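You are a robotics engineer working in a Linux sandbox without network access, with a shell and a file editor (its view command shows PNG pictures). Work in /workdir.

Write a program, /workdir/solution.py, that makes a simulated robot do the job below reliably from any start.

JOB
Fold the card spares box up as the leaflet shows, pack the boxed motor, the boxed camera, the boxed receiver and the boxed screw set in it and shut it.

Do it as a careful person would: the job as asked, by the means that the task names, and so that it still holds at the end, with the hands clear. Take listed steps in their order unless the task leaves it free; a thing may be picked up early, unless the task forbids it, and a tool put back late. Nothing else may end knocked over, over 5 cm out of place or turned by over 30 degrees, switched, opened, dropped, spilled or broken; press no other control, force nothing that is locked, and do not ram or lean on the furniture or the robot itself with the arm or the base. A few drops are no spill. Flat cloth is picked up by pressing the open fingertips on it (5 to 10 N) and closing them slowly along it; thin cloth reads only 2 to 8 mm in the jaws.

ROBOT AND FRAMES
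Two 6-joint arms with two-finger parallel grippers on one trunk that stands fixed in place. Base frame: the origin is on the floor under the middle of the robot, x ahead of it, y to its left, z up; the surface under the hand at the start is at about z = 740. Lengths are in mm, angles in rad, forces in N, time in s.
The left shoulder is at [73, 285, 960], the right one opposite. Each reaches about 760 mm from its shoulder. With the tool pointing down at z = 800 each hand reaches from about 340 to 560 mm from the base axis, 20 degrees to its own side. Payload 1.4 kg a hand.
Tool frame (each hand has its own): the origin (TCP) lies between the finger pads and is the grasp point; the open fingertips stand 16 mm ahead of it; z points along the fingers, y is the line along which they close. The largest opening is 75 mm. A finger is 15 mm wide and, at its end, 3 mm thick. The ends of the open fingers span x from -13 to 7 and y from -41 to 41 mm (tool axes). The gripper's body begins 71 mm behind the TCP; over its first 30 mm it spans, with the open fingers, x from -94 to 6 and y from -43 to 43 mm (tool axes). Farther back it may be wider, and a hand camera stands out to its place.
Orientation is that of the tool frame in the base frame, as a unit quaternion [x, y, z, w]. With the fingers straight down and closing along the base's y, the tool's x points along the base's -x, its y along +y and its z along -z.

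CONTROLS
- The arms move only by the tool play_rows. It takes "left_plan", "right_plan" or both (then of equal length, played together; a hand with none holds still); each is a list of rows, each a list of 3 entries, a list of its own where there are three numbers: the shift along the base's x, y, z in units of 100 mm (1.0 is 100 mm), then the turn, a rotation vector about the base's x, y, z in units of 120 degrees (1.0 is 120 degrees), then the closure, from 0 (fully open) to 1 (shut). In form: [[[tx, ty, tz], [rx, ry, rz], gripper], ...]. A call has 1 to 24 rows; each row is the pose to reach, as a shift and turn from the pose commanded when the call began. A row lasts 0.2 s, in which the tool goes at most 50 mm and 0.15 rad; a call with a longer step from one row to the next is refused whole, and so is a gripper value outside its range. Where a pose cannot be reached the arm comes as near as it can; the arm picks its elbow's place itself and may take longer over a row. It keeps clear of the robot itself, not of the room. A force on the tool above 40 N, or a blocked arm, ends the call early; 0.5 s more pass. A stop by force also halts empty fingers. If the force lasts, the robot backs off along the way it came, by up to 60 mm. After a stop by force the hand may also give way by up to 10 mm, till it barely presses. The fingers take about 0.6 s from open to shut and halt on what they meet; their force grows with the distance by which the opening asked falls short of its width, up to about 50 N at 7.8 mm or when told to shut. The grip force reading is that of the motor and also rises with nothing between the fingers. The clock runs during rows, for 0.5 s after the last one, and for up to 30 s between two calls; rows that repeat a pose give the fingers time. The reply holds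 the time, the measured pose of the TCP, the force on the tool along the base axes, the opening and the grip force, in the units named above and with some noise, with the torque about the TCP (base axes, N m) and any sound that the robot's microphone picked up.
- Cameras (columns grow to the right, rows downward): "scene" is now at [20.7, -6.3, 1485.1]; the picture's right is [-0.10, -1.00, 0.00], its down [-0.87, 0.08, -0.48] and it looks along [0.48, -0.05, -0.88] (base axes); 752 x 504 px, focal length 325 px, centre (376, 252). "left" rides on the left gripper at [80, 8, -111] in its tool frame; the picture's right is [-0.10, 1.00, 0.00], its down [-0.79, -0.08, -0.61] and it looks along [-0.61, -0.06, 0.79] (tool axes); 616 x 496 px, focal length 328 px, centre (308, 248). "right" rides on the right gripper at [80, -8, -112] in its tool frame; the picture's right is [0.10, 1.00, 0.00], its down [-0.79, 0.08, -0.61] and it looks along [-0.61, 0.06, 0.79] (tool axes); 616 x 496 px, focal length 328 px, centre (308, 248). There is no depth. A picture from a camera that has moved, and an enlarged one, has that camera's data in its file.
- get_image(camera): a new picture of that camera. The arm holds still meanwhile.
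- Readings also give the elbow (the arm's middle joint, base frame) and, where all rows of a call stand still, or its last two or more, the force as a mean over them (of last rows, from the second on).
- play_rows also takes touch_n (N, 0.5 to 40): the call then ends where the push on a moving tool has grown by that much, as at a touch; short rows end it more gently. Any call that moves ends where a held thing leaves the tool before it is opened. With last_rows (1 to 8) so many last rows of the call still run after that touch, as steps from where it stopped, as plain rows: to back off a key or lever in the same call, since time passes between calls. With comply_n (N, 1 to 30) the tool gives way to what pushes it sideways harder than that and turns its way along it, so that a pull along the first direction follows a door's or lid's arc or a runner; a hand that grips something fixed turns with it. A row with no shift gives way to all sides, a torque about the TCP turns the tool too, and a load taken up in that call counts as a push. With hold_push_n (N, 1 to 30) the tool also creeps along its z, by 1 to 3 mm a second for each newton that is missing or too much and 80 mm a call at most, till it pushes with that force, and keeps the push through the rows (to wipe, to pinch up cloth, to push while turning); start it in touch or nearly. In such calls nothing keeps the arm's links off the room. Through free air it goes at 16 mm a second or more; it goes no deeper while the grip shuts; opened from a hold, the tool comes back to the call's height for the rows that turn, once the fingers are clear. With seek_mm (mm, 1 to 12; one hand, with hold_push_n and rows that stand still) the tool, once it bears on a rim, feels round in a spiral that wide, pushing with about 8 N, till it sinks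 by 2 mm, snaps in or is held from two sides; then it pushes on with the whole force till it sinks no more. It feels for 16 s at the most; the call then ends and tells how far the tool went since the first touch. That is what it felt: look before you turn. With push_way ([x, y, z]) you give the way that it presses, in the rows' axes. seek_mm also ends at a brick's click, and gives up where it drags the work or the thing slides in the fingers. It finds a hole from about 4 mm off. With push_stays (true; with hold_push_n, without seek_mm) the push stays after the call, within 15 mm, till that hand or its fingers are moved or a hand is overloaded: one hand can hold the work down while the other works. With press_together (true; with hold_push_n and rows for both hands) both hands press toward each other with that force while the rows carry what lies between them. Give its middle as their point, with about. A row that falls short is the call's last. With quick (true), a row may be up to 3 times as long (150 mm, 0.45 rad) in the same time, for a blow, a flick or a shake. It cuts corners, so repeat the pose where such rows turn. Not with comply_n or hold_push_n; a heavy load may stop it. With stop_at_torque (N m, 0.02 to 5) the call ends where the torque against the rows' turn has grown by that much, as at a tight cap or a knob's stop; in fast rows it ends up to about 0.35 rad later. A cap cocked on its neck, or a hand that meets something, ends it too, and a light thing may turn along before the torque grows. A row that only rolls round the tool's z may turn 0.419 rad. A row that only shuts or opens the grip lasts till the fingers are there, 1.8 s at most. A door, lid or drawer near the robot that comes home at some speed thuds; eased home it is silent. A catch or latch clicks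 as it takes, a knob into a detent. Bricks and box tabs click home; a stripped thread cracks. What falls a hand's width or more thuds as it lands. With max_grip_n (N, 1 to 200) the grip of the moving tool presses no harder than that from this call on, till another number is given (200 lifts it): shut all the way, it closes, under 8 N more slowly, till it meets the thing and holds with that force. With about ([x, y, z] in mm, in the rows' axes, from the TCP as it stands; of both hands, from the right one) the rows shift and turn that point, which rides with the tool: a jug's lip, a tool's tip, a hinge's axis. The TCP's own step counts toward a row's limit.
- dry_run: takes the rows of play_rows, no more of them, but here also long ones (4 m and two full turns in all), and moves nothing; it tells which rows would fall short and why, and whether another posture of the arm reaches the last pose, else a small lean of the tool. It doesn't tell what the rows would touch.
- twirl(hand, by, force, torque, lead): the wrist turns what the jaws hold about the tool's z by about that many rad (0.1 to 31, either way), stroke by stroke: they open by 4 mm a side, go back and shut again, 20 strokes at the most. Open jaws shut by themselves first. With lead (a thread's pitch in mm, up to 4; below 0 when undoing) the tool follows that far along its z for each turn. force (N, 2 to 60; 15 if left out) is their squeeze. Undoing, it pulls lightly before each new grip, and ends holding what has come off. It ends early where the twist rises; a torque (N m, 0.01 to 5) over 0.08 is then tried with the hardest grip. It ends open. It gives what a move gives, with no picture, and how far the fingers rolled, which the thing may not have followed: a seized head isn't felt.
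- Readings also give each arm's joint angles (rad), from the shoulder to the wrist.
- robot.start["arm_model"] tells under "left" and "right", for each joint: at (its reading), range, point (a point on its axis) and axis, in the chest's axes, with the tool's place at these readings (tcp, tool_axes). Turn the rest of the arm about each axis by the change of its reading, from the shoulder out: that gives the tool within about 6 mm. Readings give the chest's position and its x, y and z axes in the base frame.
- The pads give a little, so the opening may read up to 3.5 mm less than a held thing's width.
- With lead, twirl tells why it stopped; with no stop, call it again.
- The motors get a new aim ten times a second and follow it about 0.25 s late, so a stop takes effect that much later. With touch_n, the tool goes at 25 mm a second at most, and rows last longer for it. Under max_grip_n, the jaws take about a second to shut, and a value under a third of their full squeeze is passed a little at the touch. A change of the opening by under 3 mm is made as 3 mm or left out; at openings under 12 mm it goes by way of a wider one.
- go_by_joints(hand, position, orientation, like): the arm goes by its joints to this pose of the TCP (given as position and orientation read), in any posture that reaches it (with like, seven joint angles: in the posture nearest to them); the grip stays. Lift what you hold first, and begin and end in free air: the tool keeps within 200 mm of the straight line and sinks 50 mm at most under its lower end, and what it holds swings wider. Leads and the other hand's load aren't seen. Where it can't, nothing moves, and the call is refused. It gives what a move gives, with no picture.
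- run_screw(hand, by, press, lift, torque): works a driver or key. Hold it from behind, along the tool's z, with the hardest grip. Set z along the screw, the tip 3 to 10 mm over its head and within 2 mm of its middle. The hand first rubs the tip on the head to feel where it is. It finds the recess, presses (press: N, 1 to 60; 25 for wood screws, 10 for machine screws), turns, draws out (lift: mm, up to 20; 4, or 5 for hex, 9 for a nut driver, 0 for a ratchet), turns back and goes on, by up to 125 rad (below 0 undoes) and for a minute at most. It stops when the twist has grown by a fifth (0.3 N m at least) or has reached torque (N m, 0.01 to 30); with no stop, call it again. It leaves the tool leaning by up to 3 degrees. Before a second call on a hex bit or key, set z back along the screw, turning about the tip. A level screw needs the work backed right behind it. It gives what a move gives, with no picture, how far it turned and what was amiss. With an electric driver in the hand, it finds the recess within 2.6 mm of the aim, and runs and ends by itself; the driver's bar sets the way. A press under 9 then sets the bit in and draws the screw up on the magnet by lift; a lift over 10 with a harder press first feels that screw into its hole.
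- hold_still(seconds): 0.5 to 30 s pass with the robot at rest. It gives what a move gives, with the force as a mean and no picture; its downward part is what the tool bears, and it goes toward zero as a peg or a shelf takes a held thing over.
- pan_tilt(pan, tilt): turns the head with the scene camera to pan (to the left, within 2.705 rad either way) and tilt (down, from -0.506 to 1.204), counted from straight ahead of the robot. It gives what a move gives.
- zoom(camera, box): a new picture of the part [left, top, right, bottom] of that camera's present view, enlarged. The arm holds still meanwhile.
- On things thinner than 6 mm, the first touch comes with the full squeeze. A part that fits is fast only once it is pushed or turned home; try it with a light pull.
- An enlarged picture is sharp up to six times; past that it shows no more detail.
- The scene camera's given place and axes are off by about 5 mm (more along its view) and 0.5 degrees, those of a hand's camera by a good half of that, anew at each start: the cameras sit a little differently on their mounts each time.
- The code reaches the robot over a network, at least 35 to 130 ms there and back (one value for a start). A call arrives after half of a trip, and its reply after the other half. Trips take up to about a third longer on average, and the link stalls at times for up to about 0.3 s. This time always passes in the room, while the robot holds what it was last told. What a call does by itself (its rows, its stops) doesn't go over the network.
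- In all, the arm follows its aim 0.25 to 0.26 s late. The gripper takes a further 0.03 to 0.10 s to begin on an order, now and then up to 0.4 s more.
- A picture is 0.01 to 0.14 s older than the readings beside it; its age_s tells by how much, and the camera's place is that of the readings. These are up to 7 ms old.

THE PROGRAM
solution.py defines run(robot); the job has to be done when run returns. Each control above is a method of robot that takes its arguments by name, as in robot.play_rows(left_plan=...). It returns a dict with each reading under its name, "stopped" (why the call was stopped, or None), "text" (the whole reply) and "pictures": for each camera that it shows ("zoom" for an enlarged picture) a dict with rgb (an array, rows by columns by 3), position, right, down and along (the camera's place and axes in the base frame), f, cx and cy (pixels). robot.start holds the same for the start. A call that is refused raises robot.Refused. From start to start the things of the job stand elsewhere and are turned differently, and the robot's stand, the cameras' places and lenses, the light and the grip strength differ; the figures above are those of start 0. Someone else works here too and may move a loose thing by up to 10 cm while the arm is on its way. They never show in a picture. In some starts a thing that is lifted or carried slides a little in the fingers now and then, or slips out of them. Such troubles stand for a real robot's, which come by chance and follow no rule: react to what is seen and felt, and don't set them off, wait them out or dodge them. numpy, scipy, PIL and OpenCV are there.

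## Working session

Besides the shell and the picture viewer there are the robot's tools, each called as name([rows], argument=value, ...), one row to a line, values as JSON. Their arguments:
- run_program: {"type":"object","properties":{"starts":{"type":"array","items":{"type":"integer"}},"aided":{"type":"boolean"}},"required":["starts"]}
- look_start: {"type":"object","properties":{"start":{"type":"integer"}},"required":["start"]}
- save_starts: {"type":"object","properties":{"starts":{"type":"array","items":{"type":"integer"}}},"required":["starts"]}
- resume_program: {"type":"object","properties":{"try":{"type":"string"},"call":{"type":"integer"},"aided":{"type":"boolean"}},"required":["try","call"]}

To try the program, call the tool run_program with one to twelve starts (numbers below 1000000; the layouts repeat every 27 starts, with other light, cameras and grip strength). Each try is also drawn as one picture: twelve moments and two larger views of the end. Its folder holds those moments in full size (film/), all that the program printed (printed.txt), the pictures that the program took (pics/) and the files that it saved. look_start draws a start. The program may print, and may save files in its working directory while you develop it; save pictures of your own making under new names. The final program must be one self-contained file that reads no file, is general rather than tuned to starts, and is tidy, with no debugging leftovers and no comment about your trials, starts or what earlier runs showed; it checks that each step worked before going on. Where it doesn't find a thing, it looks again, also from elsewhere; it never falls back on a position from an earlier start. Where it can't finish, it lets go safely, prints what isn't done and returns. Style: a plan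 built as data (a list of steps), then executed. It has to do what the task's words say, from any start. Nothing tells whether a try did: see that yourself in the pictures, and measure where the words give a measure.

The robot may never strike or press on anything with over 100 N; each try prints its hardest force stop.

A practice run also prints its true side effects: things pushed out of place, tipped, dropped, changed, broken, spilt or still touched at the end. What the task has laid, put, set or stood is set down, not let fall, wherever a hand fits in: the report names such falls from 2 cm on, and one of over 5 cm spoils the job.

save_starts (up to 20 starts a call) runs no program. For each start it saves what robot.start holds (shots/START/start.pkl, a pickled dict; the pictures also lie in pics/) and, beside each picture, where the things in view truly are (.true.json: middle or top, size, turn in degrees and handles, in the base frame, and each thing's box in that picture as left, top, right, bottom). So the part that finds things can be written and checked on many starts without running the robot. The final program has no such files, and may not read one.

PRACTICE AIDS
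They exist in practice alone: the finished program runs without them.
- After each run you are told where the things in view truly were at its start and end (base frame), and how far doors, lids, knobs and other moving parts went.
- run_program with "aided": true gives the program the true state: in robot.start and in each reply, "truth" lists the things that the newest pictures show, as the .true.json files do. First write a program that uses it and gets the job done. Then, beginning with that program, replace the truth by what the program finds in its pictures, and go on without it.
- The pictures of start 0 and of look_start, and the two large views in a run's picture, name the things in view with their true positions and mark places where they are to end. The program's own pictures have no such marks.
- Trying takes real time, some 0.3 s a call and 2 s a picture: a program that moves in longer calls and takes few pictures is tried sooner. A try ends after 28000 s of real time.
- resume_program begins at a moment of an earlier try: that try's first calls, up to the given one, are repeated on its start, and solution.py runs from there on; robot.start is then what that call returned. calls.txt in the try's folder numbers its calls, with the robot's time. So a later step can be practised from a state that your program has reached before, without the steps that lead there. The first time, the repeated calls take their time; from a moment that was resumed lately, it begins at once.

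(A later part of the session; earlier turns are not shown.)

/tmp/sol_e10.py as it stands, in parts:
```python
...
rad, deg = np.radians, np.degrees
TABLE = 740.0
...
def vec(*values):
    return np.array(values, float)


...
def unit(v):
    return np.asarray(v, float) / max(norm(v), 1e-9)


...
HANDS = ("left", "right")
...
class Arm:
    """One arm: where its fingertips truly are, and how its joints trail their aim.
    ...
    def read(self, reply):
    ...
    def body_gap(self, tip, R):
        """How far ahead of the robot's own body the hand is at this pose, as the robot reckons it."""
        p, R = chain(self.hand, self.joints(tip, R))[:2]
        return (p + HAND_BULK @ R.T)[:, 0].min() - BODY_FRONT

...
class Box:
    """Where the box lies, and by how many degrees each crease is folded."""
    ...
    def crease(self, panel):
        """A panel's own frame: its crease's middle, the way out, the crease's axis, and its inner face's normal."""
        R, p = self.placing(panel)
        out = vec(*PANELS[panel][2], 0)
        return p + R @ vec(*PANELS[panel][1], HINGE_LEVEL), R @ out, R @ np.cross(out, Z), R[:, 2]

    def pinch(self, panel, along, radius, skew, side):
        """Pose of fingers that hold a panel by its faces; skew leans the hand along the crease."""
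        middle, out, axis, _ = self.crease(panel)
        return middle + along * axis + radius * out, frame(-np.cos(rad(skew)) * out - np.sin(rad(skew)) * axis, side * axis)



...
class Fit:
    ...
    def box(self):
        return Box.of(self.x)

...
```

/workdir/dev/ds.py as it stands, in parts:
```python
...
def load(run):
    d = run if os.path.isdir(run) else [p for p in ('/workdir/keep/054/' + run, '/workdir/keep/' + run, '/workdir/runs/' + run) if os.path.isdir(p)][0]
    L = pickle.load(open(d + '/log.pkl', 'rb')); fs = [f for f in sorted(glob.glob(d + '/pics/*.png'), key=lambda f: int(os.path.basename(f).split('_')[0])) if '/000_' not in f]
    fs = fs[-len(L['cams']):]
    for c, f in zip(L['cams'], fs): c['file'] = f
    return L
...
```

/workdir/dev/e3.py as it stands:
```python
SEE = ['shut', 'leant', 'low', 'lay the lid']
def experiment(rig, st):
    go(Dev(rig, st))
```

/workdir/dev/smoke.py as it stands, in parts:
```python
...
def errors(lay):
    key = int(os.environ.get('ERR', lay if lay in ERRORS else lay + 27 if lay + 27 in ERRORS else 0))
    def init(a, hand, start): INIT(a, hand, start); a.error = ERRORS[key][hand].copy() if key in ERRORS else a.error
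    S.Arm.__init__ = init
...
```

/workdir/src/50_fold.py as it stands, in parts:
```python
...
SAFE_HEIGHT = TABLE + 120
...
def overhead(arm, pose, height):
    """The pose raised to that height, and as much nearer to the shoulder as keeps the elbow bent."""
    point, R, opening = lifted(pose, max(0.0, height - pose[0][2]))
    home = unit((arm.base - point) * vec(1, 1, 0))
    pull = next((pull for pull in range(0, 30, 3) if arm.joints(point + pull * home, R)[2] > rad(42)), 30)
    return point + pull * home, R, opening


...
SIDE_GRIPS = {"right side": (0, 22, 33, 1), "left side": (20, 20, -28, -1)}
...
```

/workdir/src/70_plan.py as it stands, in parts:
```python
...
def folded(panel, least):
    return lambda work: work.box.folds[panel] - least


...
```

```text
truly, at the start (base frame, mm): card spares box middle [453.0, 171.0, 741.0], turned -73.0 degrees; boxed motor middle [362.0, -69.0, 759.0], turned -96.0 degrees; card spares box inside top [454.0, 171.0, 743.0], turned -73.0 degrees; boxed camera middle [359.0, -158.0, 758.0], turned -89.0 degrees; boxed receiver middle [454.0, -74.0, 754.0], turned -96.0 degrees; boxed screw set middle [450.0, -164.0, 755.0], turned -89.0 degrees; card spares box inner wall middle [309.0, 127.0, 741.0], turned to 0.0 degrees (shut 90.0, open 0.0); card spares box wall top middle [333.0, 134.0, 741.0], turned to -0.0 degrees (shut 90.0, open 0.0); card spares box front wall middle [358.0, 142.0, 741.0], turned to -0.0 degrees (shut 90.0, open 0.0); order tray middle [406.0, -116.0, 745.0], turned -92.0 degrees; card spares box right front ear middle [390.0, 27.0, 741.0], turned to -0.0 degrees (shut 90.0, open 0.0); card spares box left front ear middle [321.0, 255.0, 741.0], turned to -0.0 degrees (shut 90.0, open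 0.0); card spares box right side middle [487.0, 57.0, 741.0], turned to 0.0 degrees (shut 90.0, open 0.0); card spares box left side middle [418.0, 285.0, 741.0], turned to 0.0 degrees (shut 90.0, open 0.0); card spares box back wall middle [548.0, 199.0, 741.0], turned to -0.0 degrees (shut 90.0, open 0.0); landing pad middle [607.0, -263.0, 764.0], its own corners [[616.0, -269.0, 741.0], [533.0, -175.0, 750.0], [596.0, -212.0, 830.0], [711.0, -377.0, 741.0]], 19% lying open
truly, at the end (base frame, mm): card spares box middle [364.0, 142.0, 741.0], turned -80.0 degrees; card spares box inside top [365.0, 142.0, 743.0], turned -80.0 degrees; boxed receiver middle [395.0, 186.0, 753.0], turned -80.0 degrees; card spares box left side middle [347.0, 237.0, 764.0], turned to 89.8 degrees (shut 90.0, open 0.0); card spares box left lid wing middle [353.0, 234.0, 767.0], turned to 88.0 degrees (shut 90.0, open 0.0); card spares box left back ear middle [424.0, 224.0, 764.0], turned to 89.4 degrees (shut 90.0, open 0.0); card spares box wall top middle [291.0, 129.0, 787.0], turned to 85.1 degrees (shut 90.0, open 0.0); card spares box lid middle [371.0, 143.0, 784.0], turned to 94.7 degrees (shut 90.0, open 0.0); card spares box inner wall middle [294.0, 130.0, 765.0], turned to 95.4 degrees (shut 90.0, open 0.0); card spares box lid flap middle [299.0, 131.0, 763.0], turned to 83.2 degrees (shut 90.0, open 0.0); card spares box front wall middle [288.0, 129.0, 764.0], turned to 89.5 degrees (shut 90.0, open 0.0); card spares box back wall middle [440.0, 155.0, 764.0], turned to 87.3 degrees (shut 90.0, open 0.0); order tray middle [406.0, -116.0, 745.0], turned -92.0 degrees; card spares box right front ear middle [303.0, 62.0, 764.0], turned to 89.6 degrees (shut 90.0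, open 0.0); card spares box right back ear middle [448.0, 84.0, 764.0], turned to 89.4 degrees (shut 90.0, open 0.0); card spares box right lid wing middle [384.0, 51.0, 767.0], turned to 87.7 degrees (shut 90.0, open 0.0)
truly, parts that move: card spares box inner wall turns from 90 (shut) to 0 (open) degrees: 0 at the start, 0 to 109.5 on the way, 95.4 at the end; card spares box wall top turns from 90 (shut) to 0 (open) degrees: -0 at the start, -0 to 97.5 on the way, 85.1 at the end; card spares box front wall turns from 90 (shut) to 0 (open) degrees: -0 at the start, -0 to 98.2 on the way, 89.5 at the end; card spares box right front ear turns from 90 (shut) to 0 (open) degrees: -0 at the start, -25.7 to 158.5 on the way, 89.6 at the end; card spares box left front ear turns from 90 (shut) to 0 (open) degrees: -0 at the start, -20.8 to 141 on the way, 89.6 at the end; card spares box right side turns from 90 (shut) to 0 (open) degrees: 0 at the start, 0 to 146.9 on the way, 89.5 at the end; card spares box left side turns from 90 (shut) to 0 (open) degrees: 0 at the start, 0 to 145.1 on the way, 89.8 at the end; card spares box back wall turns from 90 (shut) to 0 (open) degrees: -0 at the start, -0 to 90.7 on the way, 87.3 at the end

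start 125: the program ran to its end; ended at 1214 s after 473 calls; force stops 0; side effects: none; picture: runs/079_start125/film.png
truly, at the start (base frame, mm): card spares box middle [386.0, 141.0, 741.0], turned -112.0 degrees; boxed motor middle [281.0, -133.0, 759.0], turned -88.0 degrees; card spares box inside top [387.0, 140.0, 743.0], turned -112.0 degrees; boxed camera middle [290.0, -222.0, 758.0], turned -81.0 degrees; boxed receiver middle [373.0, -126.0, 754.0], turned -88.0 degrees; boxed screw set middle [382.0, -215.0, 755.0], turned -81.0 degrees; order tray middle [331.0, -174.0, 745.0], turned -84.0 degrees; card spares box right front ear middle [246.0, 70.0, 741.0], turned to -0.0 degrees (shut 90.0, open 0.0); card spares box right side middle [340.0, 31.0, 741.0], turned to 0.0 degrees (shut 90.0, open 0.0); card spares box front wall middle [294.0, 179.0, 741.0], turned to -0.0 degrees (shut 90.0, open 0.0); card spares box wall top middle [270.0, 189.0, 741.0], turned to -0.0 degrees (shut 90.0, open 0.0); card spares box inner wall middle [247.0, 198.0, 741.0], turned to 0.0 degrees (shut 90.0, open 0.0); card spares box right back ear middle [432.0, -7.0, 741.0], turned to 0.0 degrees (shut 90.0, open 0.0); card spares box back wall middle [478.0, 103.0, 741.0], turned to -0.0 degrees (shut 90.0, open 0.0); card spares box left front ear middle [337.0, 290.0, 741.0], turned to -0.0 degrees (shut 90.0, open 0.0); card spares box right lid wing middle [526.0, -35.0, 741.0], turned to 0.0 degrees (shut 90.0, open 0.0)
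truly, at the end (base frame, mm): card spares box middle [360.0, 90.0, 741.0], turned -87.0 degrees; card spares box inside top [362.0, 90.0, 743.0], turned -87.0 degrees; boxed receiver middle [397.0, 131.0, 753.0], turned -87.0 degrees; boxed screw set middle [399.0, 55.0, 754.0], turned -88.0 degrees; card spares box left side middle [356.0, 187.0, 764.0], turned to 90.0 degrees (shut 90.0, open 0.0); card spares box left lid wing middle [361.0, 183.0, 766.0], turned to 88.2 degrees (shut 90.0, open 0.0); card spares box left front ear middle [284.0, 155.0, 764.0], turned to 89.6 degrees (shut 90.0, open 0.0); order tray middle [331.0, -175.0, 745.0], turned -85.0 degrees; card spares box left back ear middle [430.0, 165.0, 764.0], turned to 89.4 degrees (shut 90.0, open 0.0); card spares box wall top middle [287.0, 87.0, 786.0], turned to 95.0 degrees (shut 90.0, open 0.0); card spares box lid middle [367.0, 91.0, 784.0], turned to 95.0 degrees (shut 90.0, open 0.0); card spares box inner wall middle [290.0, 87.0, 764.0], turned to 85.5 degrees (shut 90.0, open 0.0); card spares box front wall middle [284.0, 87.0, 764.0], turned to 89.5 degrees (shut 90.0, open 0.0); card spares box lid flap middle [295.0, 87.0, 763.0], turned to 82.9 degrees (shut 90.0, open 0.0); landing pad middle [557.0, -313.0, 764.0], its own corners [[566.0, -319.0, 741.0], [483.0, -225.0, 750.0], [546.0, -262.0, 830.0], [661.0, -427.0, 741.0]], 19% lying open; card spares box back wall middle [438.0, 94.0, 764.0], turned to 87.3 degrees (shut 90.0, open 0.0)
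truly, parts that move: card spares box right front ear turns from 90 (shut) to 0 (open) degrees: -0 at the start, -27.8 to 159.4 on the way, 89.6 at the end; card spares box right side turns from 90 (shut) to 0 (open) degrees: 0 at the start, 0 to 147.6 on the way, 89.8 at the end; card spares box front wall turns from 90 (shut) to 0 (open) degrees: -0 at the start, -0 to 96.8 on the way, 89.5 at the end; card spares box wall top turns from 90 (shut) to 0 (open) degrees: -0 at the start, -0 to 97.8 on the way, 95 at the end; card spares box inner wall turns from 90 (shut) to 0 (open) degrees: 0 at the start, 0 to 109.3 on the way, 85.5 at the end; card spares box right back ear turns from 90 (shut) to 0 (open) degrees: 0 at the start, -27.8 to 168.9 on the way, 89.4 at the end; card spares box back wall turns from 90 (shut) to 0 (open) degrees: -0 at the start, -0.1 to 90.8 on the way, 87.3 at the end; card spares box left front ear turns from 90 (shut) to 0 (open) degrees: -0 at the start, -22.9 to 140.6 on the way, 89.6 at the end

start 130: the program ran to its end; ended at 1225 s after 466 calls; force stops 1, the hardest at 40 N; side effects: none; picture: runs/079_start130/film.png
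truly, at the start (base frame, mm): card spares box middle [454.0, 147.0, 741.0], turned -114.0 degrees; boxed motor middle [320.0, -99.0, 759.0], turned -77.0 degrees; card spares box inside top [455.0, 147.0, 743.0], turned -114.0 degrees; boxed camera middle [346.0, -185.0, 758.0], turned -69.0 degrees; boxed receiver middle [409.0, -74.0, 754.0], turned -77.0 degrees; boxed screw set middle [435.0, -160.0, 755.0], turned -69.0 degrees; card spares box right front ear middle [313.0, 79.0, 741.0], turned to -0.0 degrees (shut 90.0, open 0.0); order tray middle [378.0, -129.0, 745.0], turned -73.0 degrees; card spares box inner wall middle [316.0, 208.0, 741.0], turned to 0.0 degrees (shut 90.0, open 0.0); card spares box wall top middle [339.0, 197.0, 741.0], turned to -0.0 degrees (shut 90.0, open 0.0); card spares box front wall middle [363.0, 187.0, 741.0], turned to -0.0 degrees (shut 90.0, open 0.0); card spares box right side middle [406.0, 38.0, 741.0], turned to 0.0 degrees (shut 90.0, open 0.0); card spares box right back ear middle [497.0, -1.0, 741.0], turned to 0.0 degrees (shut 90.0, open 0.0); card spares box left front ear middle [408.0, 297.0, 741.0], turned to -0.0 degrees (shut 90.0, open 0.0); card spares box back wall middle [545.0, 108.0, 741.0], turned to -0.0 degrees (shut 90.0, open 0.0); card spares box left side middle [501.0, 257.0, 741.0], turned to 0.0 degrees (shut 90.0, open 0.0)
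truly, at the end (base frame, mm): card spares box middle [365.0, 147.0, 741.0], turned -78.0 degrees; card spares box inside top [366.0, 148.0, 743.0], turned -78.0 degrees; boxed receiver middle [395.0, 193.0, 753.0], turned -79.0 degrees; boxed screw set middle [409.0, 118.0, 754.0], turned -78.0 degrees; card spares box left lid wing middle [350.0, 239.0, 767.0], turned to 87.7 degrees (shut 90.0, open 0.0); card spares box left side middle [344.0, 242.0, 764.0], turned to 89.9 degrees (shut 90.0, open 0.0); card spares box left front ear middle [279.0, 199.0, 764.0], turned to 89.6 degrees (shut 90.0, open 0.0); card spares box left back ear middle [422.0, 232.0, 764.0], turned to 89.4 degrees (shut 90.0, open 0.0); card spares box wall top middle [293.0, 132.0, 786.0], turned to 95.0 degrees (shut 90.0, open 0.0); card spares box lid middle [371.0, 149.0, 784.0], turned to 94.3 degrees (shut 90.0, open 0.0); card spares box lid flap middle [300.0, 134.0, 764.0], turned to 83.7 degrees (shut 90.0, open 0.0); card spares box inner wall middle [296.0, 133.0, 764.0], turned to 85.5 degrees (shut 90.0, open 0.0); card spares box front wall middle [289.0, 132.0, 764.0], turned to 89.4 degrees (shut 90.0, open 0.0); card spares box back wall middle [440.0, 164.0, 764.0], turned to 87.3 degrees (shut 90.0, open 0.0); order tray middle [378.0, -129.0, 745.0], turned -73.0 degrees; card spares box right front ear middle [307.0, 66.0, 764.0], turned to 89.6 degrees (shut 90.0, open 0.0)
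truly, parts that move: card spares box right front ear turns from 90 (shut) to 0 (open) degrees: -0 at the start, -26.5 to 158.1 on the way, 89.6 at the end; card spares box inner wall turns from 90 (shut) to 0 (open) degrees: 0 at the start, 0 to 109.4 on the way, 85.5 at the end; card spares box wall top turns from 90 (shut) to 0 (open) degrees: -0 at the start, -0 to 97.7 on the way, 95 at the end; card spares box front wall turns from 90 (shut) to 0 (open) degrees: -0 at the start, -0 to 96.3 on the way, 89.4 at the end; card spares box right side turns from 90 (shut) to 0 (open) degrees: 0 at the start, -0.1 to 147.1 on the way, 89.8 at the end; card spares box right back ear turns from 90 (shut) to 0 (open) degrees: 0 at the start, -27 to 167.2 on the way, 89.3 at the end; card spares box left front ear turns from 90 (shut) to 0 (open) degrees: -0 at the start, -23.7 to 140.5 on the way, 89.6 at the end; card spares box back wall turns from 90 (shut) to 0 (open) degrees: -0 at the start, -0.1 to 90.7 on the way, 87.3 at the end
firm the right back ear: stopped in row 3 (left hand): the force on the tool passed its limit at 40 N (the readings are from after the stop); the commanded pose is now the measured one

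start 132: the program ran to its end; ended at 1182 s after 452 calls; force stops 0; side effects: none; picture: runs/079_start132/film.png
truly, at the start (base frame, mm): card spares box middle [415.0, 155.0, 741.0], turned -78.0 degrees; boxed motor middle [300.0, -114.0, 759.0], turned -91.0 degrees; card spares box inside top [417.0, 155.0, 743.0], turned -78.0 degrees; boxed camera middle [304.0, -204.0, 758.0], turned -84.0 degrees; boxed receiver middle [392.0, -111.0, 754.0], turned -91.0 degrees; boxed screw set middle [396.0, -201.0, 755.0], turned -83.0 degrees; order tray middle [348.0, -158.0, 745.0], turned -87.0 degrees; card spares box front wall middle [318.0, 134.0, 741.0], turned to -0.0 degrees (shut 90.0, open 0.0); card spares box wall top middle [293.0, 129.0, 741.0], turned to -0.0 degrees (shut 90.0, open 0.0); card spares box inner wall middle [268.0, 124.0, 741.0], turned to 0.0 degrees (shut 90.0, open 0.0); card spares box right front ear middle [340.0, 17.0, 741.0], turned to -0.0 degrees (shut 90.0, open 0.0); card spares box left front ear middle [291.0, 250.0, 741.0], turned to -0.0 degrees (shut 90.0, open 0.0); card spares box right side middle [440.0, 38.0, 741.0], turned to 0.0 degrees (shut 90.0, open 0.0); card spares box left side middle [391.0, 271.0, 741.0], turned to 0.0 degrees (shut 90.0, open 0.0); card spares box back wall middle [512.0, 175.0, 741.0], turned to -0.0 degrees (shut 90.0, open 0.0); card spares box right back ear middle [536.0, 59.0, 741.0], turned to 0.0 degrees (shut 90.0, open 0.0)
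truly, at the end (base frame, mm): card spares box middle [372.0, 105.0, 741.0], turned -86.0 degrees; card spares box inside top [374.0, 105.0, 743.0], turned -86.0 degrees; boxed receiver middle [409.0, 146.0, 753.0], turned -86.0 degrees; boxed screw set middle [414.0, 65.0, 754.0], turned -86.0 degrees; card spares box left side middle [366.0, 201.0, 764.0], turned to 89.9 degrees (shut 90.0, open 0.0); card spares box left lid wing middle [371.0, 198.0, 766.0], turned to 88.1 degrees (shut 90.0, open 0.0); card spares box left front ear middle [294.0, 168.0, 764.0], turned to 89.6 degrees (shut 90.0, open 0.0); card spares box left back ear middle [441.0, 181.0, 764.0], turned to 89.4 degrees (shut 90.0, open 0.0); order tray middle [348.0, -157.0, 745.0], turned -87.0 degrees; card spares box wall top middle [299.0, 100.0, 786.0], turned to 95.0 degrees (shut 90.0, open 0.0); card spares box lid middle [380.0, 105.0, 783.0], turned to 95.3 degrees (shut 90.0, open 0.0); card spares box inner wall middle [302.0, 100.0, 764.0], turned to 85.5 degrees (shut 90.0, open 0.0); card spares box front wall middle [296.0, 99.0, 764.0], turned to 89.5 degrees (shut 90.0, open 0.0); card spares box lid flap middle [307.0, 100.0, 762.0], turned to 82.6 degrees (shut 90.0, open 0.0); landing pad middle [557.0, -313.0, 764.0], its own corners [[566.0, -319.0, 741.0], [483.0, -225.0, 750.0], [546.0, -262.0, 830.0], [661.0, -427.0, 741.0]], 19% lying open; card spares box back wall middle [450.0, 110.0, 764.0], turned to 87.4 degrees (shut 90.0, open 0.0)
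truly, parts that move: card spares box front wall turns from 90 (shut) to 0 (open) degrees: -0 at the start, -0 to 97.6 on the way, 89.5 at the end; card spares box wall top turns from 90 (shut) to 0 (open) degrees: -0 at the start, -0 to 97.8 on the way, 95 at the end; card spares box inner wall turns from 90 (shut) to 0 (open) degrees: 0 at the start, 0 to 109.3 on the way, 85.5 at the end; card spares box right front ear turns from 90 (shut) to 0 (open) degrees: -0 at the start, -27.8 to 157.3 on the way, 89.6 at the end; card spares box left front ear turns from 90 (shut) to 0 (open) degrees: -0 at the start, -20.4 to 138.6 on the way, 89.6 at the end; card spares box right side turns from 90 (shut) to 0 (open) degrees: 0 at the start, 0 to 147.7 on the way, 89.8 at the end; card spares box left side turns from 90 (shut) to 0 (open) degrees: 0 at the start, 0 to 145 on the way, 89.9 at the end; card spares box back wall turns from 90 (shut) to 0 (open) degrees: -0 at the start, -0 to 90.6 on the way, 87.4 at the end
```

```bash
cd /workdir; mkdir -p keep/079 && for d in runs/079_*; do n=$(basename $d); mkdir -p keep/079/$n; cp -r $d/pics $d/calls.txt $d/out.txt $d/log.pkl keep/079/$n/; done; ALL=1 dev/oo 079_start117 | cut -c1-170; sed -n '/^    rig.travel({"left": raised/,/^def withdraw/p;/^def fold_side/,/^def set_back/p' src/50_fold.py
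```

```text
left misfit [0.4 0.7 0.7 0.8 0.4 0.9 0.5 0.1]
blank [381. 88.] 2.50 off [13. -1.] 0.31 tray [ 280.4 -188. ] [ 0.9 -1.4]
22 LOOK 380,87,2 m1.00 err -0,-0,-0.0 F=-0 top=-0 in=0 B=-0 lid=1 tk=-0 L=0 lfe=-0 lbe=0 lw=-1 R=1 rfe=-1 rbe=0 rw=0
right misfit [1.7 0.8 1.6 1.2 8.2 4.4 1. 0.7]
40 LOOK 380,87,2 m1.01 err -0,-0,-0.0 
42 LOOK 380,87,2 m1.01 err -0,-0,-0.0 
M lay the blank straight 0
 . 46 edges L [ 16 144 1] l-0,-4 o0.0 F[-4 7 2] R [ 16 -143 2] l-0,4 o0.0 F[ 0 -7 0]
span 286.44
 . 47 there L [ 20 143 3] l-0,-4 o0.0 F[-2 5 1] R [ -27 -141 2] l-0,4 o0.0 F[ 3 -2 0]
50 LOOK 361,90,-6 m0.97 err -0,-0,-0.2 
M fold the left side up 0
 . 68 laid L [ 19 101 22] l-33,38 o2.1 F[0 1 2]
78 LOOK 369,137,-12 m1.04 err 1,1,-0.2 B=4 L=84 lfe=-9 lbe=-9 lw=2 R=19 
M fold the right side up 0
 # 81 left hand out of reach, row 2 (row 2: the arm would meet the robot's body; short by 9.0 mm and 0.0 rad)
 # 82 left hand out of reach, row 1 (row 1: the arm would meet the robot's body; short by 21.0 mm and 0.0 rad)
 # 83 left hand out of reach, row 1 (row 1: the arm would meet the robot's body; short by 21.0 mm and 0.0 rad)
 # 84 left hand out of reach, row 1 (row 1: the arm would meet the robot's body; short by 13.0 mm and 0.017 rad)
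 # 85 left hand out of reach, row 1 (row 1: the arm would meet the robot's body; short by 4.0 mm and 0.017 rad)
 # 87 left hand out of reach, row 10 (row 10: the arm would meet the robot's body; short by 4.0 mm and 0.0 rad)
FAILED fold the right side up the left hand did not get hold of the right side
 # 90 left hand out of reach, row 10 (row 10: joint 4 at its end (1 is at the shoulder); short by 7.0 mm and 0.0 rad)
 # 92 left hand out of reach, row 3 (row 3: joint 4 at its end (1 is at the shoulder); short by 28.0 mm and 0.122 rad)
95 LOOK 368,137,-12 m1.07 err 1,1,-0.2 
M fold the right side up 1
 # 98 left hand out of reach, row 2 (row 2: the arm would meet the robot's body; short by 8.0 mm and 0.0 rad)
 # 99 left hand out of reach, row 1 (row 1: the arm would meet the robot's body; short by 21.0 mm and 0.0 rad)
 # 100 left hand out of reach, row 1 (row 1: the arm would meet the robot's body; short by 20.0 mm and 0.0 rad)
 # 101 left hand out of reach, row 1 (row 1: the arm would meet the robot's body; short by 13.0 mm and 0.017 rad)
 # 102 left hand out of reach, row 1 (row 1: the arm would meet the robot's body; short by 4.0 mm and 0.017 rad)
 # 104 left hand out of reach, row 10 (row 10: the arm would meet the robot's body; short by 6.0 mm and 0.017 rad)
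FAILED fold the right side up the left hand did not get hold of the right side
 # 107 left hand out of reach, row 11 (row 11: joint 4 at its end (1 is at the shoulder); short by 13.0 mm and 0.0 rad)
 # 108 left hand out of reach, row 3 (row 3: joint 4 at its end (1 is at the shoulder); short by 9.0 mm and 0.035 rad)
111 LOOK 368,137,-12 m1.06 err 1,1,-0.2 
M fold the right side up 2
 # 114 left hand out of reach, row 2 (row 2: the arm would meet the robot's body; short by 8.0 mm and 0.0 rad)
 # 115 left hand out of reach, row 1 (row 1: the arm would meet the robot's body; short by 21.0 mm and 0.0 rad)
 # 116 left hand out of reach, row 1 (row 1: the arm would meet the robot's body; short by 21.0 mm and 0.0 rad)
 # 117 left hand out of reach, row 1 (row 1: the arm would meet the robot's body; short by 14.0 mm and 0.017 rad)
 # 118 left hand out of reach, row 1 (row 1: the arm would meet the robot's body; short by 4.0 mm and 0.017 rad)
 # 120 left hand out of reach, row 10 (row 10: the arm would meet the robot's body; short by 5.0 mm and 0.017 rad)
FAILED fold the right side up the left hand did not get hold of the right side
 # 123 left hand out of reach, row 10 (row 10: joint 4 at its end (1 is at the shoulder); short by 7.0 mm and 0.0 rad)
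 # 125 left hand out of reach, row 2 (row 2: joint 4 at its end (1 is at the shoulder); short by 8.0 mm and 0.035 rad)
 # 126 left hand out of reach, row 1 (row 1: joint 4 at its end (1 is at the shoulder); short by 9.0 mm and 0.035 rad)
129 LOOK 368,137,-12 m1.06 err 1,1,-0.2 
LEFT ['fold the right side up']
M end
    rig.travel({"left": raised(15, 32, 75, 60.0)})
    rig.move({"left": [raised(15, 32, 20, 60.0)]}, 60)
    rig.move({"left": [raised(15, 32, 20, 0.0)]}, rest=4)
    check_grip(rig, "left", "left side")
    let_up(rig, ["right"], 60)
    park(rig, ["right"])
    rig.move({"left": [raised(tilt, slope, 20, 0.0) for tilt, slope in ((15, 38), (8, 45), (0, 55))]}, 60)
    work.box = box.folded("left side", 55).folded("right side", 18)
    work.see("laid")


def swing(work, hand, panel, grip, angles, down=3.0):
    """Turn a pinched panel about its crease through these angles."""
    steps = np.concatenate([np.linspace(a, b, 2 + int(abs(b - a) / 10)) for a, b in zip(angles, angles[1:])])
    work.rig.move({hand: [(*work.box.folded(panel, a).pinch(panel, *grip), 0.0, -down * Z) for a in steps]}, 60, rest=2)


def take_hold(work, hand, panel, grip, angle, opening=30.0):
    rig = work.rig
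    pose = (*work.box.folded(panel, angle).pinch(panel, *grip), opening)
    approach(rig, {hand: drawn_back(pose, 45)})
    rig.move({hand: [pose]}, 50)
    rig.move({hand: [(*pose[:2], 0.0)]}, rest=4)
    check_grip(rig, hand, panel)


def scoop(work, hand, panel, grip, width, slope=40.0):
    """Pinch a panel that stands only a little off the table: the lower finger goes under, then the upper one shuts."""
    rig, box = work.rig, work.box
    along, _, skew, side = grip
    edge = box.pinch(panel, along, width, skew, side)[0] - 2.5 * Z
    _, out, _, normal = box.folded(panel, slope).crease(panel)
    R = box.folded(panel, slope).pinch(panel, *grip)[1]
    depth = min(width - grip[1], (edge[2] - TABLE - 3) / out[2])
    lower, away = edge - depth * out, unit(out * vec(1, 1, 0))

    def jaws(back, opening):
        return lower + back * away + opening / 2 * normal, R, opening

    approach(rig, {hand: jaws(depth + 14, 34.0)})
    rig.move({hand: [jaws(0, 34.0), jaws(0, 11.0)]}, 25, rest=3)
    grip = (along, width - depth, skew, side)
    rig.move({hand: [(*box.folded(panel, slope).pinch(panel, *grip), 0.0)]}, 20, rest=3)
    check_grip(rig, hand, panel)
    work.box = box.folded(panel, slope)
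    return grip


def withdraw(rig, hand, poses, speed=80):
def fold_side(work, panel, place):
    """Card springs back by nearly half, so bend the side far over, twice; then carry the box on by it."""
    angle, grip = work.box.folds[panel], SIDE_GRIPS[panel]
    if panel == "left side" and min(angle, work.box.folds["right side"]) < 10:
        prise_sides(work)
    elif angle < 40:
        grip = scoop(work, "left", panel, grip, 45.6)
    else:
        take_hold(work, "left", panel, grip, angle)
        work.box = work.box.folded(panel, angle)
    for angles in ((work.box.folds[panel], 147), (147, 100, 147)):
        swing(work, "left", panel, grip, angles)
        work.rig.wait(10)
    swing(work, "left", panel, grip, (147, 85), 1.0)
    carry_by_side(work, panel, grip, place)


def carry_by_side(work, panel, grip, place):
    way = way_to(work.box.folded(panel, 85), *work.place(place))
    work.rig.move({"left": [(*box.pinch(panel, *grip), 0.0) for box in way]}, 50, rest=1)
    work.box = way[-1]
    let_go(work, "left", 36.0)


def set_back(work, place):
```

```bash
cd /workdir && cat > /tmp/h.py <<'E'
import glob,pickle,sys,numpy as np
exec(''.join(open(f).read() for f in sorted(glob.glob('/workdir/src/*.py'))))
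for d in sorted(glob.glob('/workdir/keep/07[19]*/*/log.pkl')+glob.glob('/workdir/keep/071*/log.pkl')+glob.glob('/workdir/runs/071*/log.pkl')):
    L=pickle.load(open(d,'rb')); st=L['states'].get('fold the right side up 0')
    if not st: continue
    A={}
    for h in HANDS: A[h]=Arm.__new__(Arm); A[h].__dict__.update(st['arms'][h])
    e=st['extra']; box=Box(e['middle'],e['angle'],e['folds']); panel='right side'; grip=SIDE_GRIPS[panel]; width=45.6; slope=40
    along,_,skew,side=grip
    edge=box.pinch(panel,along,width,skew,side)[0]-2.5*Z
    _,out,_,normal=box.folded(panel,slope).crease(panel); R=box.folded(panel,slope).pinch(panel,*grip)[1]
    depth=min(width-grip[1],(edge[2]-TABLE-3)/out[2]); lower,away=edge-depth*out,unit(out*vec(1,1,0))
    p=lower+(depth+14)*away+17*normal; a=A['left']
    n=int(d.split('start')[1].split('/')[0])
    print(n,n%27,'box',e['middle'].round(),round(deg(e['angle'])),'errx L %.0f R %.0f'%(a.error[9],A['right'].error[9]),'gap %.0f %.0f %.0f'%(a.body_gap(p,R),a.body_gap(*overhead(a,(p,R,34),SAFE_HEIGHT)[:2]),a.body_gap(lower,R)),'R',round(box.folds[panel]),'z',R[:,2].round(2),'x',R[:,0].round(2),'oor',sum('out of reach' in r.get('text','') for r in L['log']))
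E
python3 /tmp/h.py; grep -h "out of reach" runs/079_*/out.txt | wc -l; for d in runs/079_*; do [ $d = runs/079_start117 ] || awk -v d=$d '/^MARK/{m=$0} /out of reach|FAILED|stopped/{print substr(d,10), substr(m,6,28), substr($0,1,130)}' $d/out.txt; done
```

```text
18 18 box [397. 183.] -4 errx L 6 R 11 gap 77 78 78 R 18 z [ 0.59  0.61 -0.54] x [-0.81  0.47 -0.35] oor 0
19 19 box [395. 231.] 4 errx L -4 R -21 gap 117 117 115 R 18 z [ 0.5   0.68 -0.54] x [-0.86  0.36 -0.35] oor 0
2 2 box [395. 160.] -8 errx L 11 R -9 gap 61 62 64 R 20 z [ 0.62  0.57 -0.54] x [-0.78  0.52 -0.35] oor 0
20 20 box [366. 131.] -14 errx L -24 R -1 gap 43 44 47 R 18 z [ 0.68  0.5  -0.54] x [-0.72  0.6  -0.35] oor 0
23 23 box [396. 129.] -11 errx L 22 R 7 gap 44 44 48 R 17 z [ 0.66  0.52 -0.54] x [-0.74  0.57 -0.35] oor 0
28 1 box [395. 134.] -11 errx L -8 R 14 gap 58 59 62 R 18 z [ 0.66  0.52 -0.54] x [-0.74  0.58 -0.35] oor 0
31 4 box [401. 210.] 0 errx L 7 R 20 gap 91 92 91 R 17 z [ 0.55  0.64 -0.54] x [-0.84  0.42 -0.35] oor 0
37 10 box [365. 226.] 2 errx L 22 R 5 gap 49 50 49 R 18 z [ 0.52  0.66 -0.54] x [-0.85  0.39 -0.35] oor 0
39 12 box [367. 154.] -9 errx L 12 R 13 gap 29 30 32 R 16 z [ 0.63  0.55 -0.54] x [-0.77  0.54 -0.35] oor 0
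52 25 box [384. 162.] -8 errx L -7 R -53 gap 68 68 71 R 19 z [ 0.63  0.56 -0.54] x [-0.77  0.53 -0.35] oor 0
8 8 box [397. 229.] 4 errx L 8 R 8 gap 103 103 102 R 18 z [ 0.5   0.68 -0.54] x [-0.86  0.36 -0.35] oor 0
9 9 box [369. 132.] -14 errx L -11 R 24 gap 37 37 42 R 19 z [ 0.68  0.49 -0.54] x [-0.71  0.61 -0.35] oor 0
109 1 box [388. 133.] -12 errx L -23 R -1 gap 66 66 69 R 17 z [ 0.67  0.51 -0.54] x [-0.73  0.58 -0.35] oor 0
110 2 box [394. 174.] -5 errx L 20 R -0 gap 58 59 60 R 18 z [ 0.6   0.59 -0.54] x [-0.8   0.49 -0.35] oor 0
114 6 box [399. 185.] -2 errx L 15 R -2 gap 82 83 83 R 15 z [ 0.57  0.62 -0.54] x [-0.82  0.44 -0.35] oor 0
116 8 box [396. 231.] 4 errx L 13 R 14 gap 98 98 97 R 17 z [ 0.5   0.68 -0.54] x [-0.87  0.35 -0.35] oor 0
117 9 box [369. 138.] -13 errx L 7 R 42 gap 22 22 26 R 19 z [ 0.67  0.51 -0.54] x [-0.73  0.59 -0.35] oor 0
119 11 box [369. 133.] -13 errx L -33 R 4 gap 51 51 55 R 17 z [ 0.68  0.5  -0.54] x [-0.72  0.6  -0.35] oor 0
123 15 box [395. 186.] -4 errx L 4 R -20 gap 77 77 79 R 19 z [ 0.58  0.61 -0.54] x [-0.81  0.47 -0.35] oor 0
124 16 box [398. 202.] -2 errx L -3 R 9 gap 89 90 90 R 19 z [ 0.56  0.63 -0.54] x [-0.83  0.44 -0.35] oor 0
125 17 box [384. 146.] -10 errx L 3 R 3 gap 48 49 51 R 17 z [ 0.65  0.54 -0.54] x [-0.76  0.55 -0.35] oor 0
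130 22 box [397. 206.] 0 errx L -1 R -3 gap 102 102 101 R 17 z [ 0.54  0.64 -0.54] x [-0.84  0.42 -0.35] oor 0
132 24 box [388. 160.] -8 errx L -4 R -28 gap 64 65 67 R 19 z [ 0.63  0.56 -0.54] x [-0.77  0.53 -0.35] oor 0
138 3 box [397. 202.] -1 errx L 7 R -14 gap 90 91 91 R 18 z [ 0.56  0.63 -0.54] x [-0.83  0.44 -0.35] oor 0
18 18 box [397. 183.] -4 errx L 6 R 11 gap 77 78 78 R 18 z [ 0.59  0.61 -0.54] x [-0.81  0.47 -0.35] oor 0
19 19 box [395. 231.] 4 errx L -4 R -21 gap 117 117 115 R 18 z [ 0.5   0.68 -0.54] x [-0.86  0.36 -0.35] oor 0
2 2 box [395. 160.] -8 errx L 11 R -9 gap 61 62 64 R 20 z [ 0.62  0.57 -0.54] x [-0.78  0.52 -0.35] oor 0
20 20 box [366. 131.] -14 errx L -24 R -1 gap 43 44 47 R 18 z [ 0.68  0.5  -0.54] x [-0.72  0.6  -0.35] oor 0
23 23 box [396. 129.] -11 errx L 22 R 7 gap 44 44 48 R 17 z [ 0.66  0.52 -0.54] x [-0.74  0.57 -0.35] oor 0
28 1 box [395. 134.] -11 errx L -8 R 14 gap 58 59 62 R 18 z [ 0.66  0.52 -0.54] x [-0.74  0.58 -0.35] oor 0
31 4 box [401. 210.] 0 errx L 7 R 20 gap 91 92 91 R 17 z [ 0.55  0.64 -0.54] x [-0.84  0.42 -0.35] oor 0
37 10 box [365. 226.] 2 errx L 22 R 5 gap 49 50 49 R 18 z [ 0.52  0.66 -0.54] x [-0.85  0.39 -0.35] oor 0
39 12 box [367. 154.] -9 errx L 12 R 13 gap 29 30 32 R 16 z [ 0.63  0.55 -0.54] x [-0.77  0.54 -0.35] oor 0
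52 25 box [384. 162.] -8 errx L -7 R -53 gap 68 68 71 R 19 z [ 0.63  0.56 -0.54] x [-0.77  0.53 -0.35] oor 0
8 8 box [397. 229.] 4 errx L 8 R 8 gap 103 103 102 R 18 z [ 0.5   0.68 -0.54] x [-0.86  0.36 -0.35] oor 0
9 9 box [369. 132.] -14 errx L -11 R 24 gap 37 37 42 R 19 z [ 0.68  0.49 -0.54] x [-0.71  0.61 -0.35] oor 0
27
start110 shut the lid 0 call 407   # 423 right hand out of reach, approached as far as the arm can: row 1 (row 1: the arm can't take that pose from this posture; s
start116 fold the right wing in 0 cal   # 293 left hand out of reach, approached as far as the arm can: row 1 (row 1: the arm can't take that pose from this posture; sh
start130 firm the right back ear 0 ca   # 221 stopped in row 3 (left hand): the force on the tool passed its limit at 40 N (the readings are from after the stop); the c
start130 firm the right back ear 0 ca FAILED firm the right back ear stopped in row 3 (left hand): the force on the tool passed its limit at 40 N (the readings are from
```

```bash
cd /workdir && cat dev/smoke.py | cut -c1-220; python3 -c "
import pickle; E=pickle.load(open('dev/errors.pkl','rb')); print(type(E), list(E)[:40] if isinstance(E,dict) else len(E)); v=list(E.values())[0]; print(type(v), {k:x.shape for k,x in v.items()} if isinstance(v,dict) else v)"
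```

```text
"""kinematic smoke test of solution.py: exceptions, joint limits, hand-hand / plate clearances"""
import sys, os, pickle, json, numpy as np
sys.path.insert(0, '/workdir'); os.chdir('/tmp')
import solution as S
def spheres(h, q, o):
    p, R, pts, _ = S.chain(h, q); L = []
    for z in (0, 15, 30, 45, 60, 72, 85):
        for x in np.linspace(np.interp(z, (0, 54, 72), (-6, -57, -94)), 6, 2 + z // 15):
            for k in (-1, 1): L.append((x, k * min(45, o / 2 + 3 + .12 * z + .0016 * z * z), -z, 0))
    L += [(x, y, z, 0) for x in (-94, -68, -42, -16, 10) for y in (-45, -22, 0, 22, 45) for z in (-87, -110)]
    L += [(-44, 0, z, 29) for z in (-125, -150)] + [(85, 8 * S.SIDE[h], -131, 17), (20, 0, -135, 6), (50, 0, -131, 6)]
    L = np.array(L, float); W = np.c_[p + (L[:, :3] + [0, 0, 16]) @ R.T, L[:, 3]]
    return np.r_[W, links(h, q)]
def links(h, q):
    p, R, pts, ax = S.chain(h, q); sh, el, fa, wr = pts[1:5]; f = S.unit(fa - el)
    R2 = np.column_stack([f, ax[1], np.cross(f, ax[1])]) @ S.ry(np.arctan2(60, 245))
    L = [(wr, 42), (wr + 64 * S.SIDE[h] * ax[4], 42), (fa, 46)] + [(el + R2 @ S.vec(x, 0, 60), r) for x, r in ((180, 36), (120, 36), (65, 40), (10, 45))] + [(sh + t * (el - sh), r) for t, r in ((1, 56), (.75, 52), (.5, 4
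    return np.array([[*a, r] for a, r in L])
def real(a, q, o):
    c = spheres(a.hand, q + a.offsets(q, a.error), o); c[:, :3] = a.base + (c[:, :3] - a.base) @ S.expm(a.error[6:9]).T + a.error[9:12]; return c
LAG = float(os.environ.get('LAG', 95))
ERRORS = pickle.load(open('/workdir/dev/errors.pkl', 'rb'))
INIT = S.Arm.__init__
def errors(lay):
    key = int(os.environ.get('ERR', lay if lay in ERRORS else lay + 27 if lay + 27 in ERRORS else 0))
    def init(a, hand, start): INIT(a, hand, start); a.error = ERRORS[key][hand].copy() if key in ERRORS else a.error
    S.Arm.__init__ = init
import glob
def truth(i):
    T = {}
    for f in glob.glob('/workdir/shots/%d/pics/*.true.json' % i):
        for a in json.load(open(f))['things']: T[a['name']] = a
    return T
def boxdist(c, lo, hi):
    d = np.maximum(np.array(lo) - c[:, :3], c[:, :3] - np.array(hi)); return (np.linalg.norm(np.maximum(d, 0), axis=1) + np.minimum(d.max(1), 0) - c[:, 3]).min()
ROOM = json.load(open('/workdir/dev/room.json')) if os.path.exists('/workdir/dev/room.json') else {}
class Fake:
    class Refused(Exception): pass
    def __init__(s, lay):
        s.start = pickle.load(open('/workdir/shots/%d/start.pkl' % lay, 'rb')); s.n = 0; s.rows = s.sent = 0; s.warn = {}; s.lay = lay
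        s.T = truth(lay); s.start['truth'] = list(s.T.values()); s.tray = S.vec(*s.T['order tray']['centre'][:2]); s.room = dict(tub=list(s.tray + (95, 610)), leaf=max(695, s.tray[0] + 365), edge=s.tray[0] - 170)
        st = pickle.loads(S.zlib.decompress(S.base64.b64decode(S.STATE))) if S.STATE else None
        s.aim = {h: st['arms'][h]['aim'] if st else S.Arm(h, s.start).aim for h in S.HANDS}; s.w = {h: 0. for h in S.HANDS}; s.n = st['n'] if st else 0
        if st: s.tray = st['extra'].get('tray', S.vec(339, -173)); s.room = dict(s.room, tub=list(s.tray + (95, 610)))
        s.q = {h: S.inverse(h, *s.aim[h]) for h in S.HANDS}
        errors(lay); s.arms = {h: S.Arm(h, s.start) for h in S.HANDS}
        if st:
            for h in S.HANDS: s.arms[h].error = st['arms'][h]['error']
    def reply(s):
        r = dict(stopped=None, text='', pictures={}, t=0., heard='click')
        for h in S.HANDS:
            q = s.q[h]; r.update({h + '_joint angles': np.insert(q, 2, 0), h + '_position': S.chain(h, q)[0], h + '_width': max(2, s.w[h]), h + '_force': [0, 0, 0], h + '_torque': [0, 0, 0], h + '_finger_force': 0})
        return r
    def note(s, key, value, info=''):
        f = sys._getframe(); names = []
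        while f:
            if f.f_code.co_filename.endswith('solution.py') and f.f_code.co_name not in ('call', 'send', 'move', 'travel', 'run', 'experiment', 'early', 'late', 'execute', 'go', 'attempt'):
                names.append(f.f_code.co_name + ''.join(':' + str(f.f_locals[k]) for k in ('panel', 'place') if k in f.f_locals and f.f_code.co_name.startswith(('fold', 'raise_lid'))))
            f = f.f_back
        key = (key, names[-1])
        if os.environ.get('V'):
            f = sys._getframe(); lines = []
            while f:
                if f.f_code.co_filename.endswith('solution.py') and f.f_code.co_name not in ('call', 'send', 'move', 'travel', 'run', 'experiment', 'execute', 'go', 'attempt'): lines.append('%s:%d' % (f.f_code.co_name, f
                f = f.f_back
            key = (key[0], '<'.join(lines[:3]))
        if key not in s.warn or value < s.warn[key][0]: s.warn[key] = (value, s.n, info)
    def packing(s):
        f = sys._getframe()
        while f:
            if f.f_code.co_name in ('pack', 'shut_lid', 'tuck_in', 'lower_lid'): return True
            f = f.f_back
    def check(s, q, tag):
        if tag and os.environ.get('GAP'):
            for h in S.HANDS:
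                p, R = S.chain(h, q[h])[:2]; c = p + S.HAND_BULK @ R.T; c = c[c[:, 2] < 935]
                if len(c) and c[:, 0].min() - 147 < float(os.environ['GAP']): s.note('gap ' + h, c[:, 0].min() - 147, np.round(c[c[:, 0].argmin()]))
        B = {h: spheres(h, q[h], s.w[h]) if tag else real(s.arms[h], q[h], s.w[h]) for h in S.HANDS}; a, b = B['left'], B['right']
        D = np.linalg.norm(a[:, None, :3] - b[None, :, :3], axis=2) - a[:, None, 3] - b[None, :, 3]; d = D.min()
        nm = lambda i: ['upper', 'elbow', 'elbow', 'fa4', 'fa3', 'fa2', 'fa1', 'pitchlink', 'motor', 'wrist', 'stalk', 'stalk', 'cam', 'cyl', 'cyl'][len(a) - 1 - i] if len(a) - 1 - i < 15 else 'body' if len(a) - 1 - i < 
        if d < 16: s.note('hands' + tag, d, '/'.join(map(nm, np.unravel_index(D.argmin(), D.shape))))
        for h in S.HANDS:
            c = B[h][:-3]; d = np.hypot(np.maximum(c[:, 0] - 147, 0), np.maximum(c[:, 2] - 893, 0)) - c[:, 3] - 14 * (c[:, 3] > 0) - 4 * (c[:, 3] == 0)
            if d.min() < 6 and tag: s.note('plate ' + h + tag, d.min(), nm(int(d.argmin())))
            if tag: continue
            d = boxdist(c, (*s.room['tub'], 0), (900, 900, 830))
            if d < 20: s.note('tub ' + h, d, nm(int(np.argmin([boxdist(c[i:i + 1], (*s.room['tub'], 0), (900, 900, 830)) for i in range(len(c))]))))
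            d = s.room['leaf'] - (c[:, 0] + c[:, 3] - .25 * (c[:, 2] - 740)).max()
            if d < 15: s.note('leaf ' + h, d)
            d = (c[30:, 2] - c[30:, 3]).min() - 740
            if d < 3: s.note('table ' + h, d)
            if not s.packing():
                d = min(boxdist(c, (*(S.vec(*t['centre'][:2]) - 30), 0), (*(S.vec(*t['centre'][:2]) + 30), 2 * t['centre'][2] - 744)) for k, t in s.T.items() if k.startswith('boxed'))
                if d < 8: s.note('parts ' + h, d)
    def send(s, rows):
        s.sent = s.rows + len(next(iter(rows.values())))
        for i in range(len(next(iter(rows.values())))):
            for h in rows:
                q = s.q[h] = rows[h][i][0]; s.w[h] = rows[h][i][1]; m = np.minimum(q - S.JOINT_LOW, S.JOINT_HIGH - q)
                if m.min() < .04: s.note('limit %s j%d' % (h, m.argmin()), S.deg(m.min()), np.round(S.chain(h, q)[0]))
                if S.deg(q[2]) < float(os.environ.get('ELB', 0)): s.note('elbow ' + h, S.deg(q[2]), np.round(S.chain(h, q)[0]))
            if i % 2 == 0: s.check(s.q, '')
    def play_rows(s, **k):
        n = max(len(k.get(h + '_plan', [])) for h in S.HANDS); s.rows += n; start = dict(s.aim)
        for i in range(n):
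            for h in S.HANDS:
                if h + '_plan' in k:
                    t, r, _ = k[h + '_plan'][i]; s.aim[h] = (start[h][0] + 100 * np.array(t), S.expm(np.array(r) * S.rad(120)) @ start[h][1])
            if i == n - 1:
                for h in S.HANDS:
                    p, R = S.chain(h, s.q[h])[:2]; lag = S.norm(p - s.aim[h][0]); dq = S.deg(np.abs(S.inverse(h, *s.aim[h]) - s.q[h]))
                    if lag > LAG and s.sent <= s.rows: s.note('lag ' + h, -lag, 'turn %.0f j%d %.0f' % (S.deg(S.norm(S.logm(R @ s.aim[h][1].T))), dq.argmax(), dq.max()))
            if i % 3 == 2 or i == n - 1: s.check({h: S.inverse(h, *s.aim[h]) for h in S.HANDS}, ' aim')
        s.n += 1; return s.reply()
    def hold_still(s, **k): s.n += 1; s.rows += 5 * k['seconds']; return s.reply()
    def go_by_joints(s, **k): s.n += 1; return s.reply()
    def pan_tilt(s, **k): return s.reply()
    def get_image(s, camera): s.n += 1; return dict(text='', pictures={camera: s.start['pictures'][camera]})
    def zoom(s, camera, box): s.n += 1; return dict(text='', pictures={'zoom': s.start['pictures'][camera]})
def one(lay):
    os.makedirs('/tmp/s%d' % lay, exist_ok=True); os.chdir('/tmp/s%d' % lay); S._OUT.clear()
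    f = Fake(lay); S.SMOKE = f
    def spy(rig, rows, **o): f.send(rows); return SEND(rig, rows, **o)
    S.Rig.send = spy; b = f.T['card spares box']; S.find_blank = lambda rig: S.Box(b['centre'][:2], S.rad(b['yaw'] + 90)); t = f.T['order tray']; S.Colours.tray = lambda c: S.Tray(t['centre'][:2], S.rad(t['yaw'] + 90)); 
    S.check_grip = lambda *a: None; S.Spy.show = lambda *a: None
    S.run(f); t = open('out.txt').read()
    return f.warn, t[t.index('Traceback') if 'Traceback' in t else -700:] if 'Error' in t or 'Failed' in t else '', f.n, f.rows
SEND = S.Rig.send
if __name__ == '__main__':
    lays = [int(a) for a in sys.argv[1:]] or [1]; W = {}
    for lay, (warn, err, n, rows) in zip(lays, multiprocessing.Pool(2).map(one, lays, 1)):
        for k, v in warn.items(): W.setdefault(k, []).append((lay, *v))
        if err: print(lay, err[-600:])
    for (k, where), L in W.items(): L.sort(key=lambda l: l[1]); print(k, where, ' '.join('%d:%.0f' % l[:2] for l in L[:6]), '(%d)' % len(L), L[0][3])
    print('smoke done', n, 'calls', rows, 'rows')
<class 'dict'> [0, 10, 2, 20, 21, 23, 1, 47, 29, 50, 35, 45, 48, 36, 27, 14, 7, 9, 8, 11, 12, 3, 4, 5, 13, 15, 16, 17, 19, 22, 24, 6, 25, 26, 18]
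<class 'dict'> {'left': (19,), 'right': (19,)}
```

```bash
cd /workdir && export OMP_NUM_THREADS=1 OPENBLAS_NUM_THREADS=1 && cat > dev/errs.py <<'E'
"""add the calibrations of hybrid runs to dev/errors.pkl (keys: start numbers >= 28)"""
import glob, pickle, sys, numpy as np
E = pickle.load(open('/workdir/dev/errors.pkl', 'rb'))
for d in sorted(f for r in sys.argv[1:] for f in glob.glob('/workdir/runs/%s*/log.pkl' % r)):
    n = int(d.split('start')[1].split('/')[0]); st = pickle.load(open(d, 'rb'))['states'].get('fold the left side up 0')
    if st and n >= 28: E[n] = {h: st['arms'][h]['error'] for h in ('left', 'right')}
pickle.dump(E, open('/workdir/dev/errors.pkl', 'wb'))
for n in sorted(E, key=lambda n: (n % 27, n)):
    if sum(k % 27 == n % 27 for k in E) > 1 and n % 27 in (9, 2, 25, 11, 12): print(n, n % 27, *[np.r_[np.degrees(E[n][h][3:6]), E[n][h][9:12]].round().astype(int) for h in ('left', 'right')])
E
python3 dev/errs.py 071 079; sed -i 's/s.start = pickle.load(open(.\/workdir\/shots\/%d\/start.pkl. % lay, .rb.))/s.start = pickle.load(open("\/workdir\/shots\/%d\/start.pkl" % (lay % 27), "rb"))/; s/s.T = truth(lay)/s.T = truth(lay % 27)/' dev/smoke.py; GAP=40 ERR=117 LAY="9 20 10 12" dev/go dev/e3.py 2>&1 | grep "^gap\|done\|limit"
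```

```text
2 2 [ 2  1  5 17  9  0] [-2 -3 -1 -4  3  4]
29 2 [ 2  1  5 17  9 -1] [-2 -3 -1 -4  3  6]
110 2 [ 2  1  5 20 15  0] [-2 -3  0  0  9  3]
9 9 [ -2  -2   1 -11  -5   3] [  7   0   3  25 -12  -2]
36 9 [ -2  -2   1 -14   1   4] [ 7  0  2 21 -5 -4]
117 9 [-2 -2  1  7  1  3] [ 7  0  3 42 -7 -2]
11 11 [ -5   1  -1 -24 -12   4] [  2   1  -1  13 -10   0]
119 11 [ -5   1  -1 -33  -9   4] [ 2  1  0  4 -8  0]
12 12 [ 2  2 -1 12 14 -1] [ 3 -1  4 13 13 -3]
39 12 [ 2  2 -1 12 -6 -2] [ 3 -1  4 13 -8 -3]
25 25 [ 0 -3 -2  9  2  0] [ -8   1   0 -39   1   5]
52 25 [ 0 -3 -2 -7  2  1] [ -9   1   0 -53  -1   6]
gap left fold_side:right side:folding 20:13 9:16 12:29 10:40 (4) [160.  -5. 825.]
gap right fold_ear:right front ear 9:34 20:34 10:35 12:36 (4) [181. -47. 890.]
gap right raise_lid:first raise 10:31 12:31 9:31 20:31 (4) [178. 122. 831.]
gap right fold_flap:right wing 9:31 10:31 20:31 12:31 (4) [178. 133. 786.]
gap right park 9:12 20:12 10:12 12:12 (4) [ 159. -101.  922.]
gap right raise_lid:second raise 20:24 9:24 12:25 10:26 (4) [171. -18. 802.]
gap right pack 9:35 20:38 10:40 (3) [ 182. -266.  829.]
gap right shut_lid 12:11 9:13 20:14 10:15 (4) [158. 131. 930.]
gap left lay_blank 20:19 (1) [166. 161. 864.]
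gap right lay_blank 10:13 20:38 (2) [160.  93. 912.]
smoke done 381 calls 3983 rows
```

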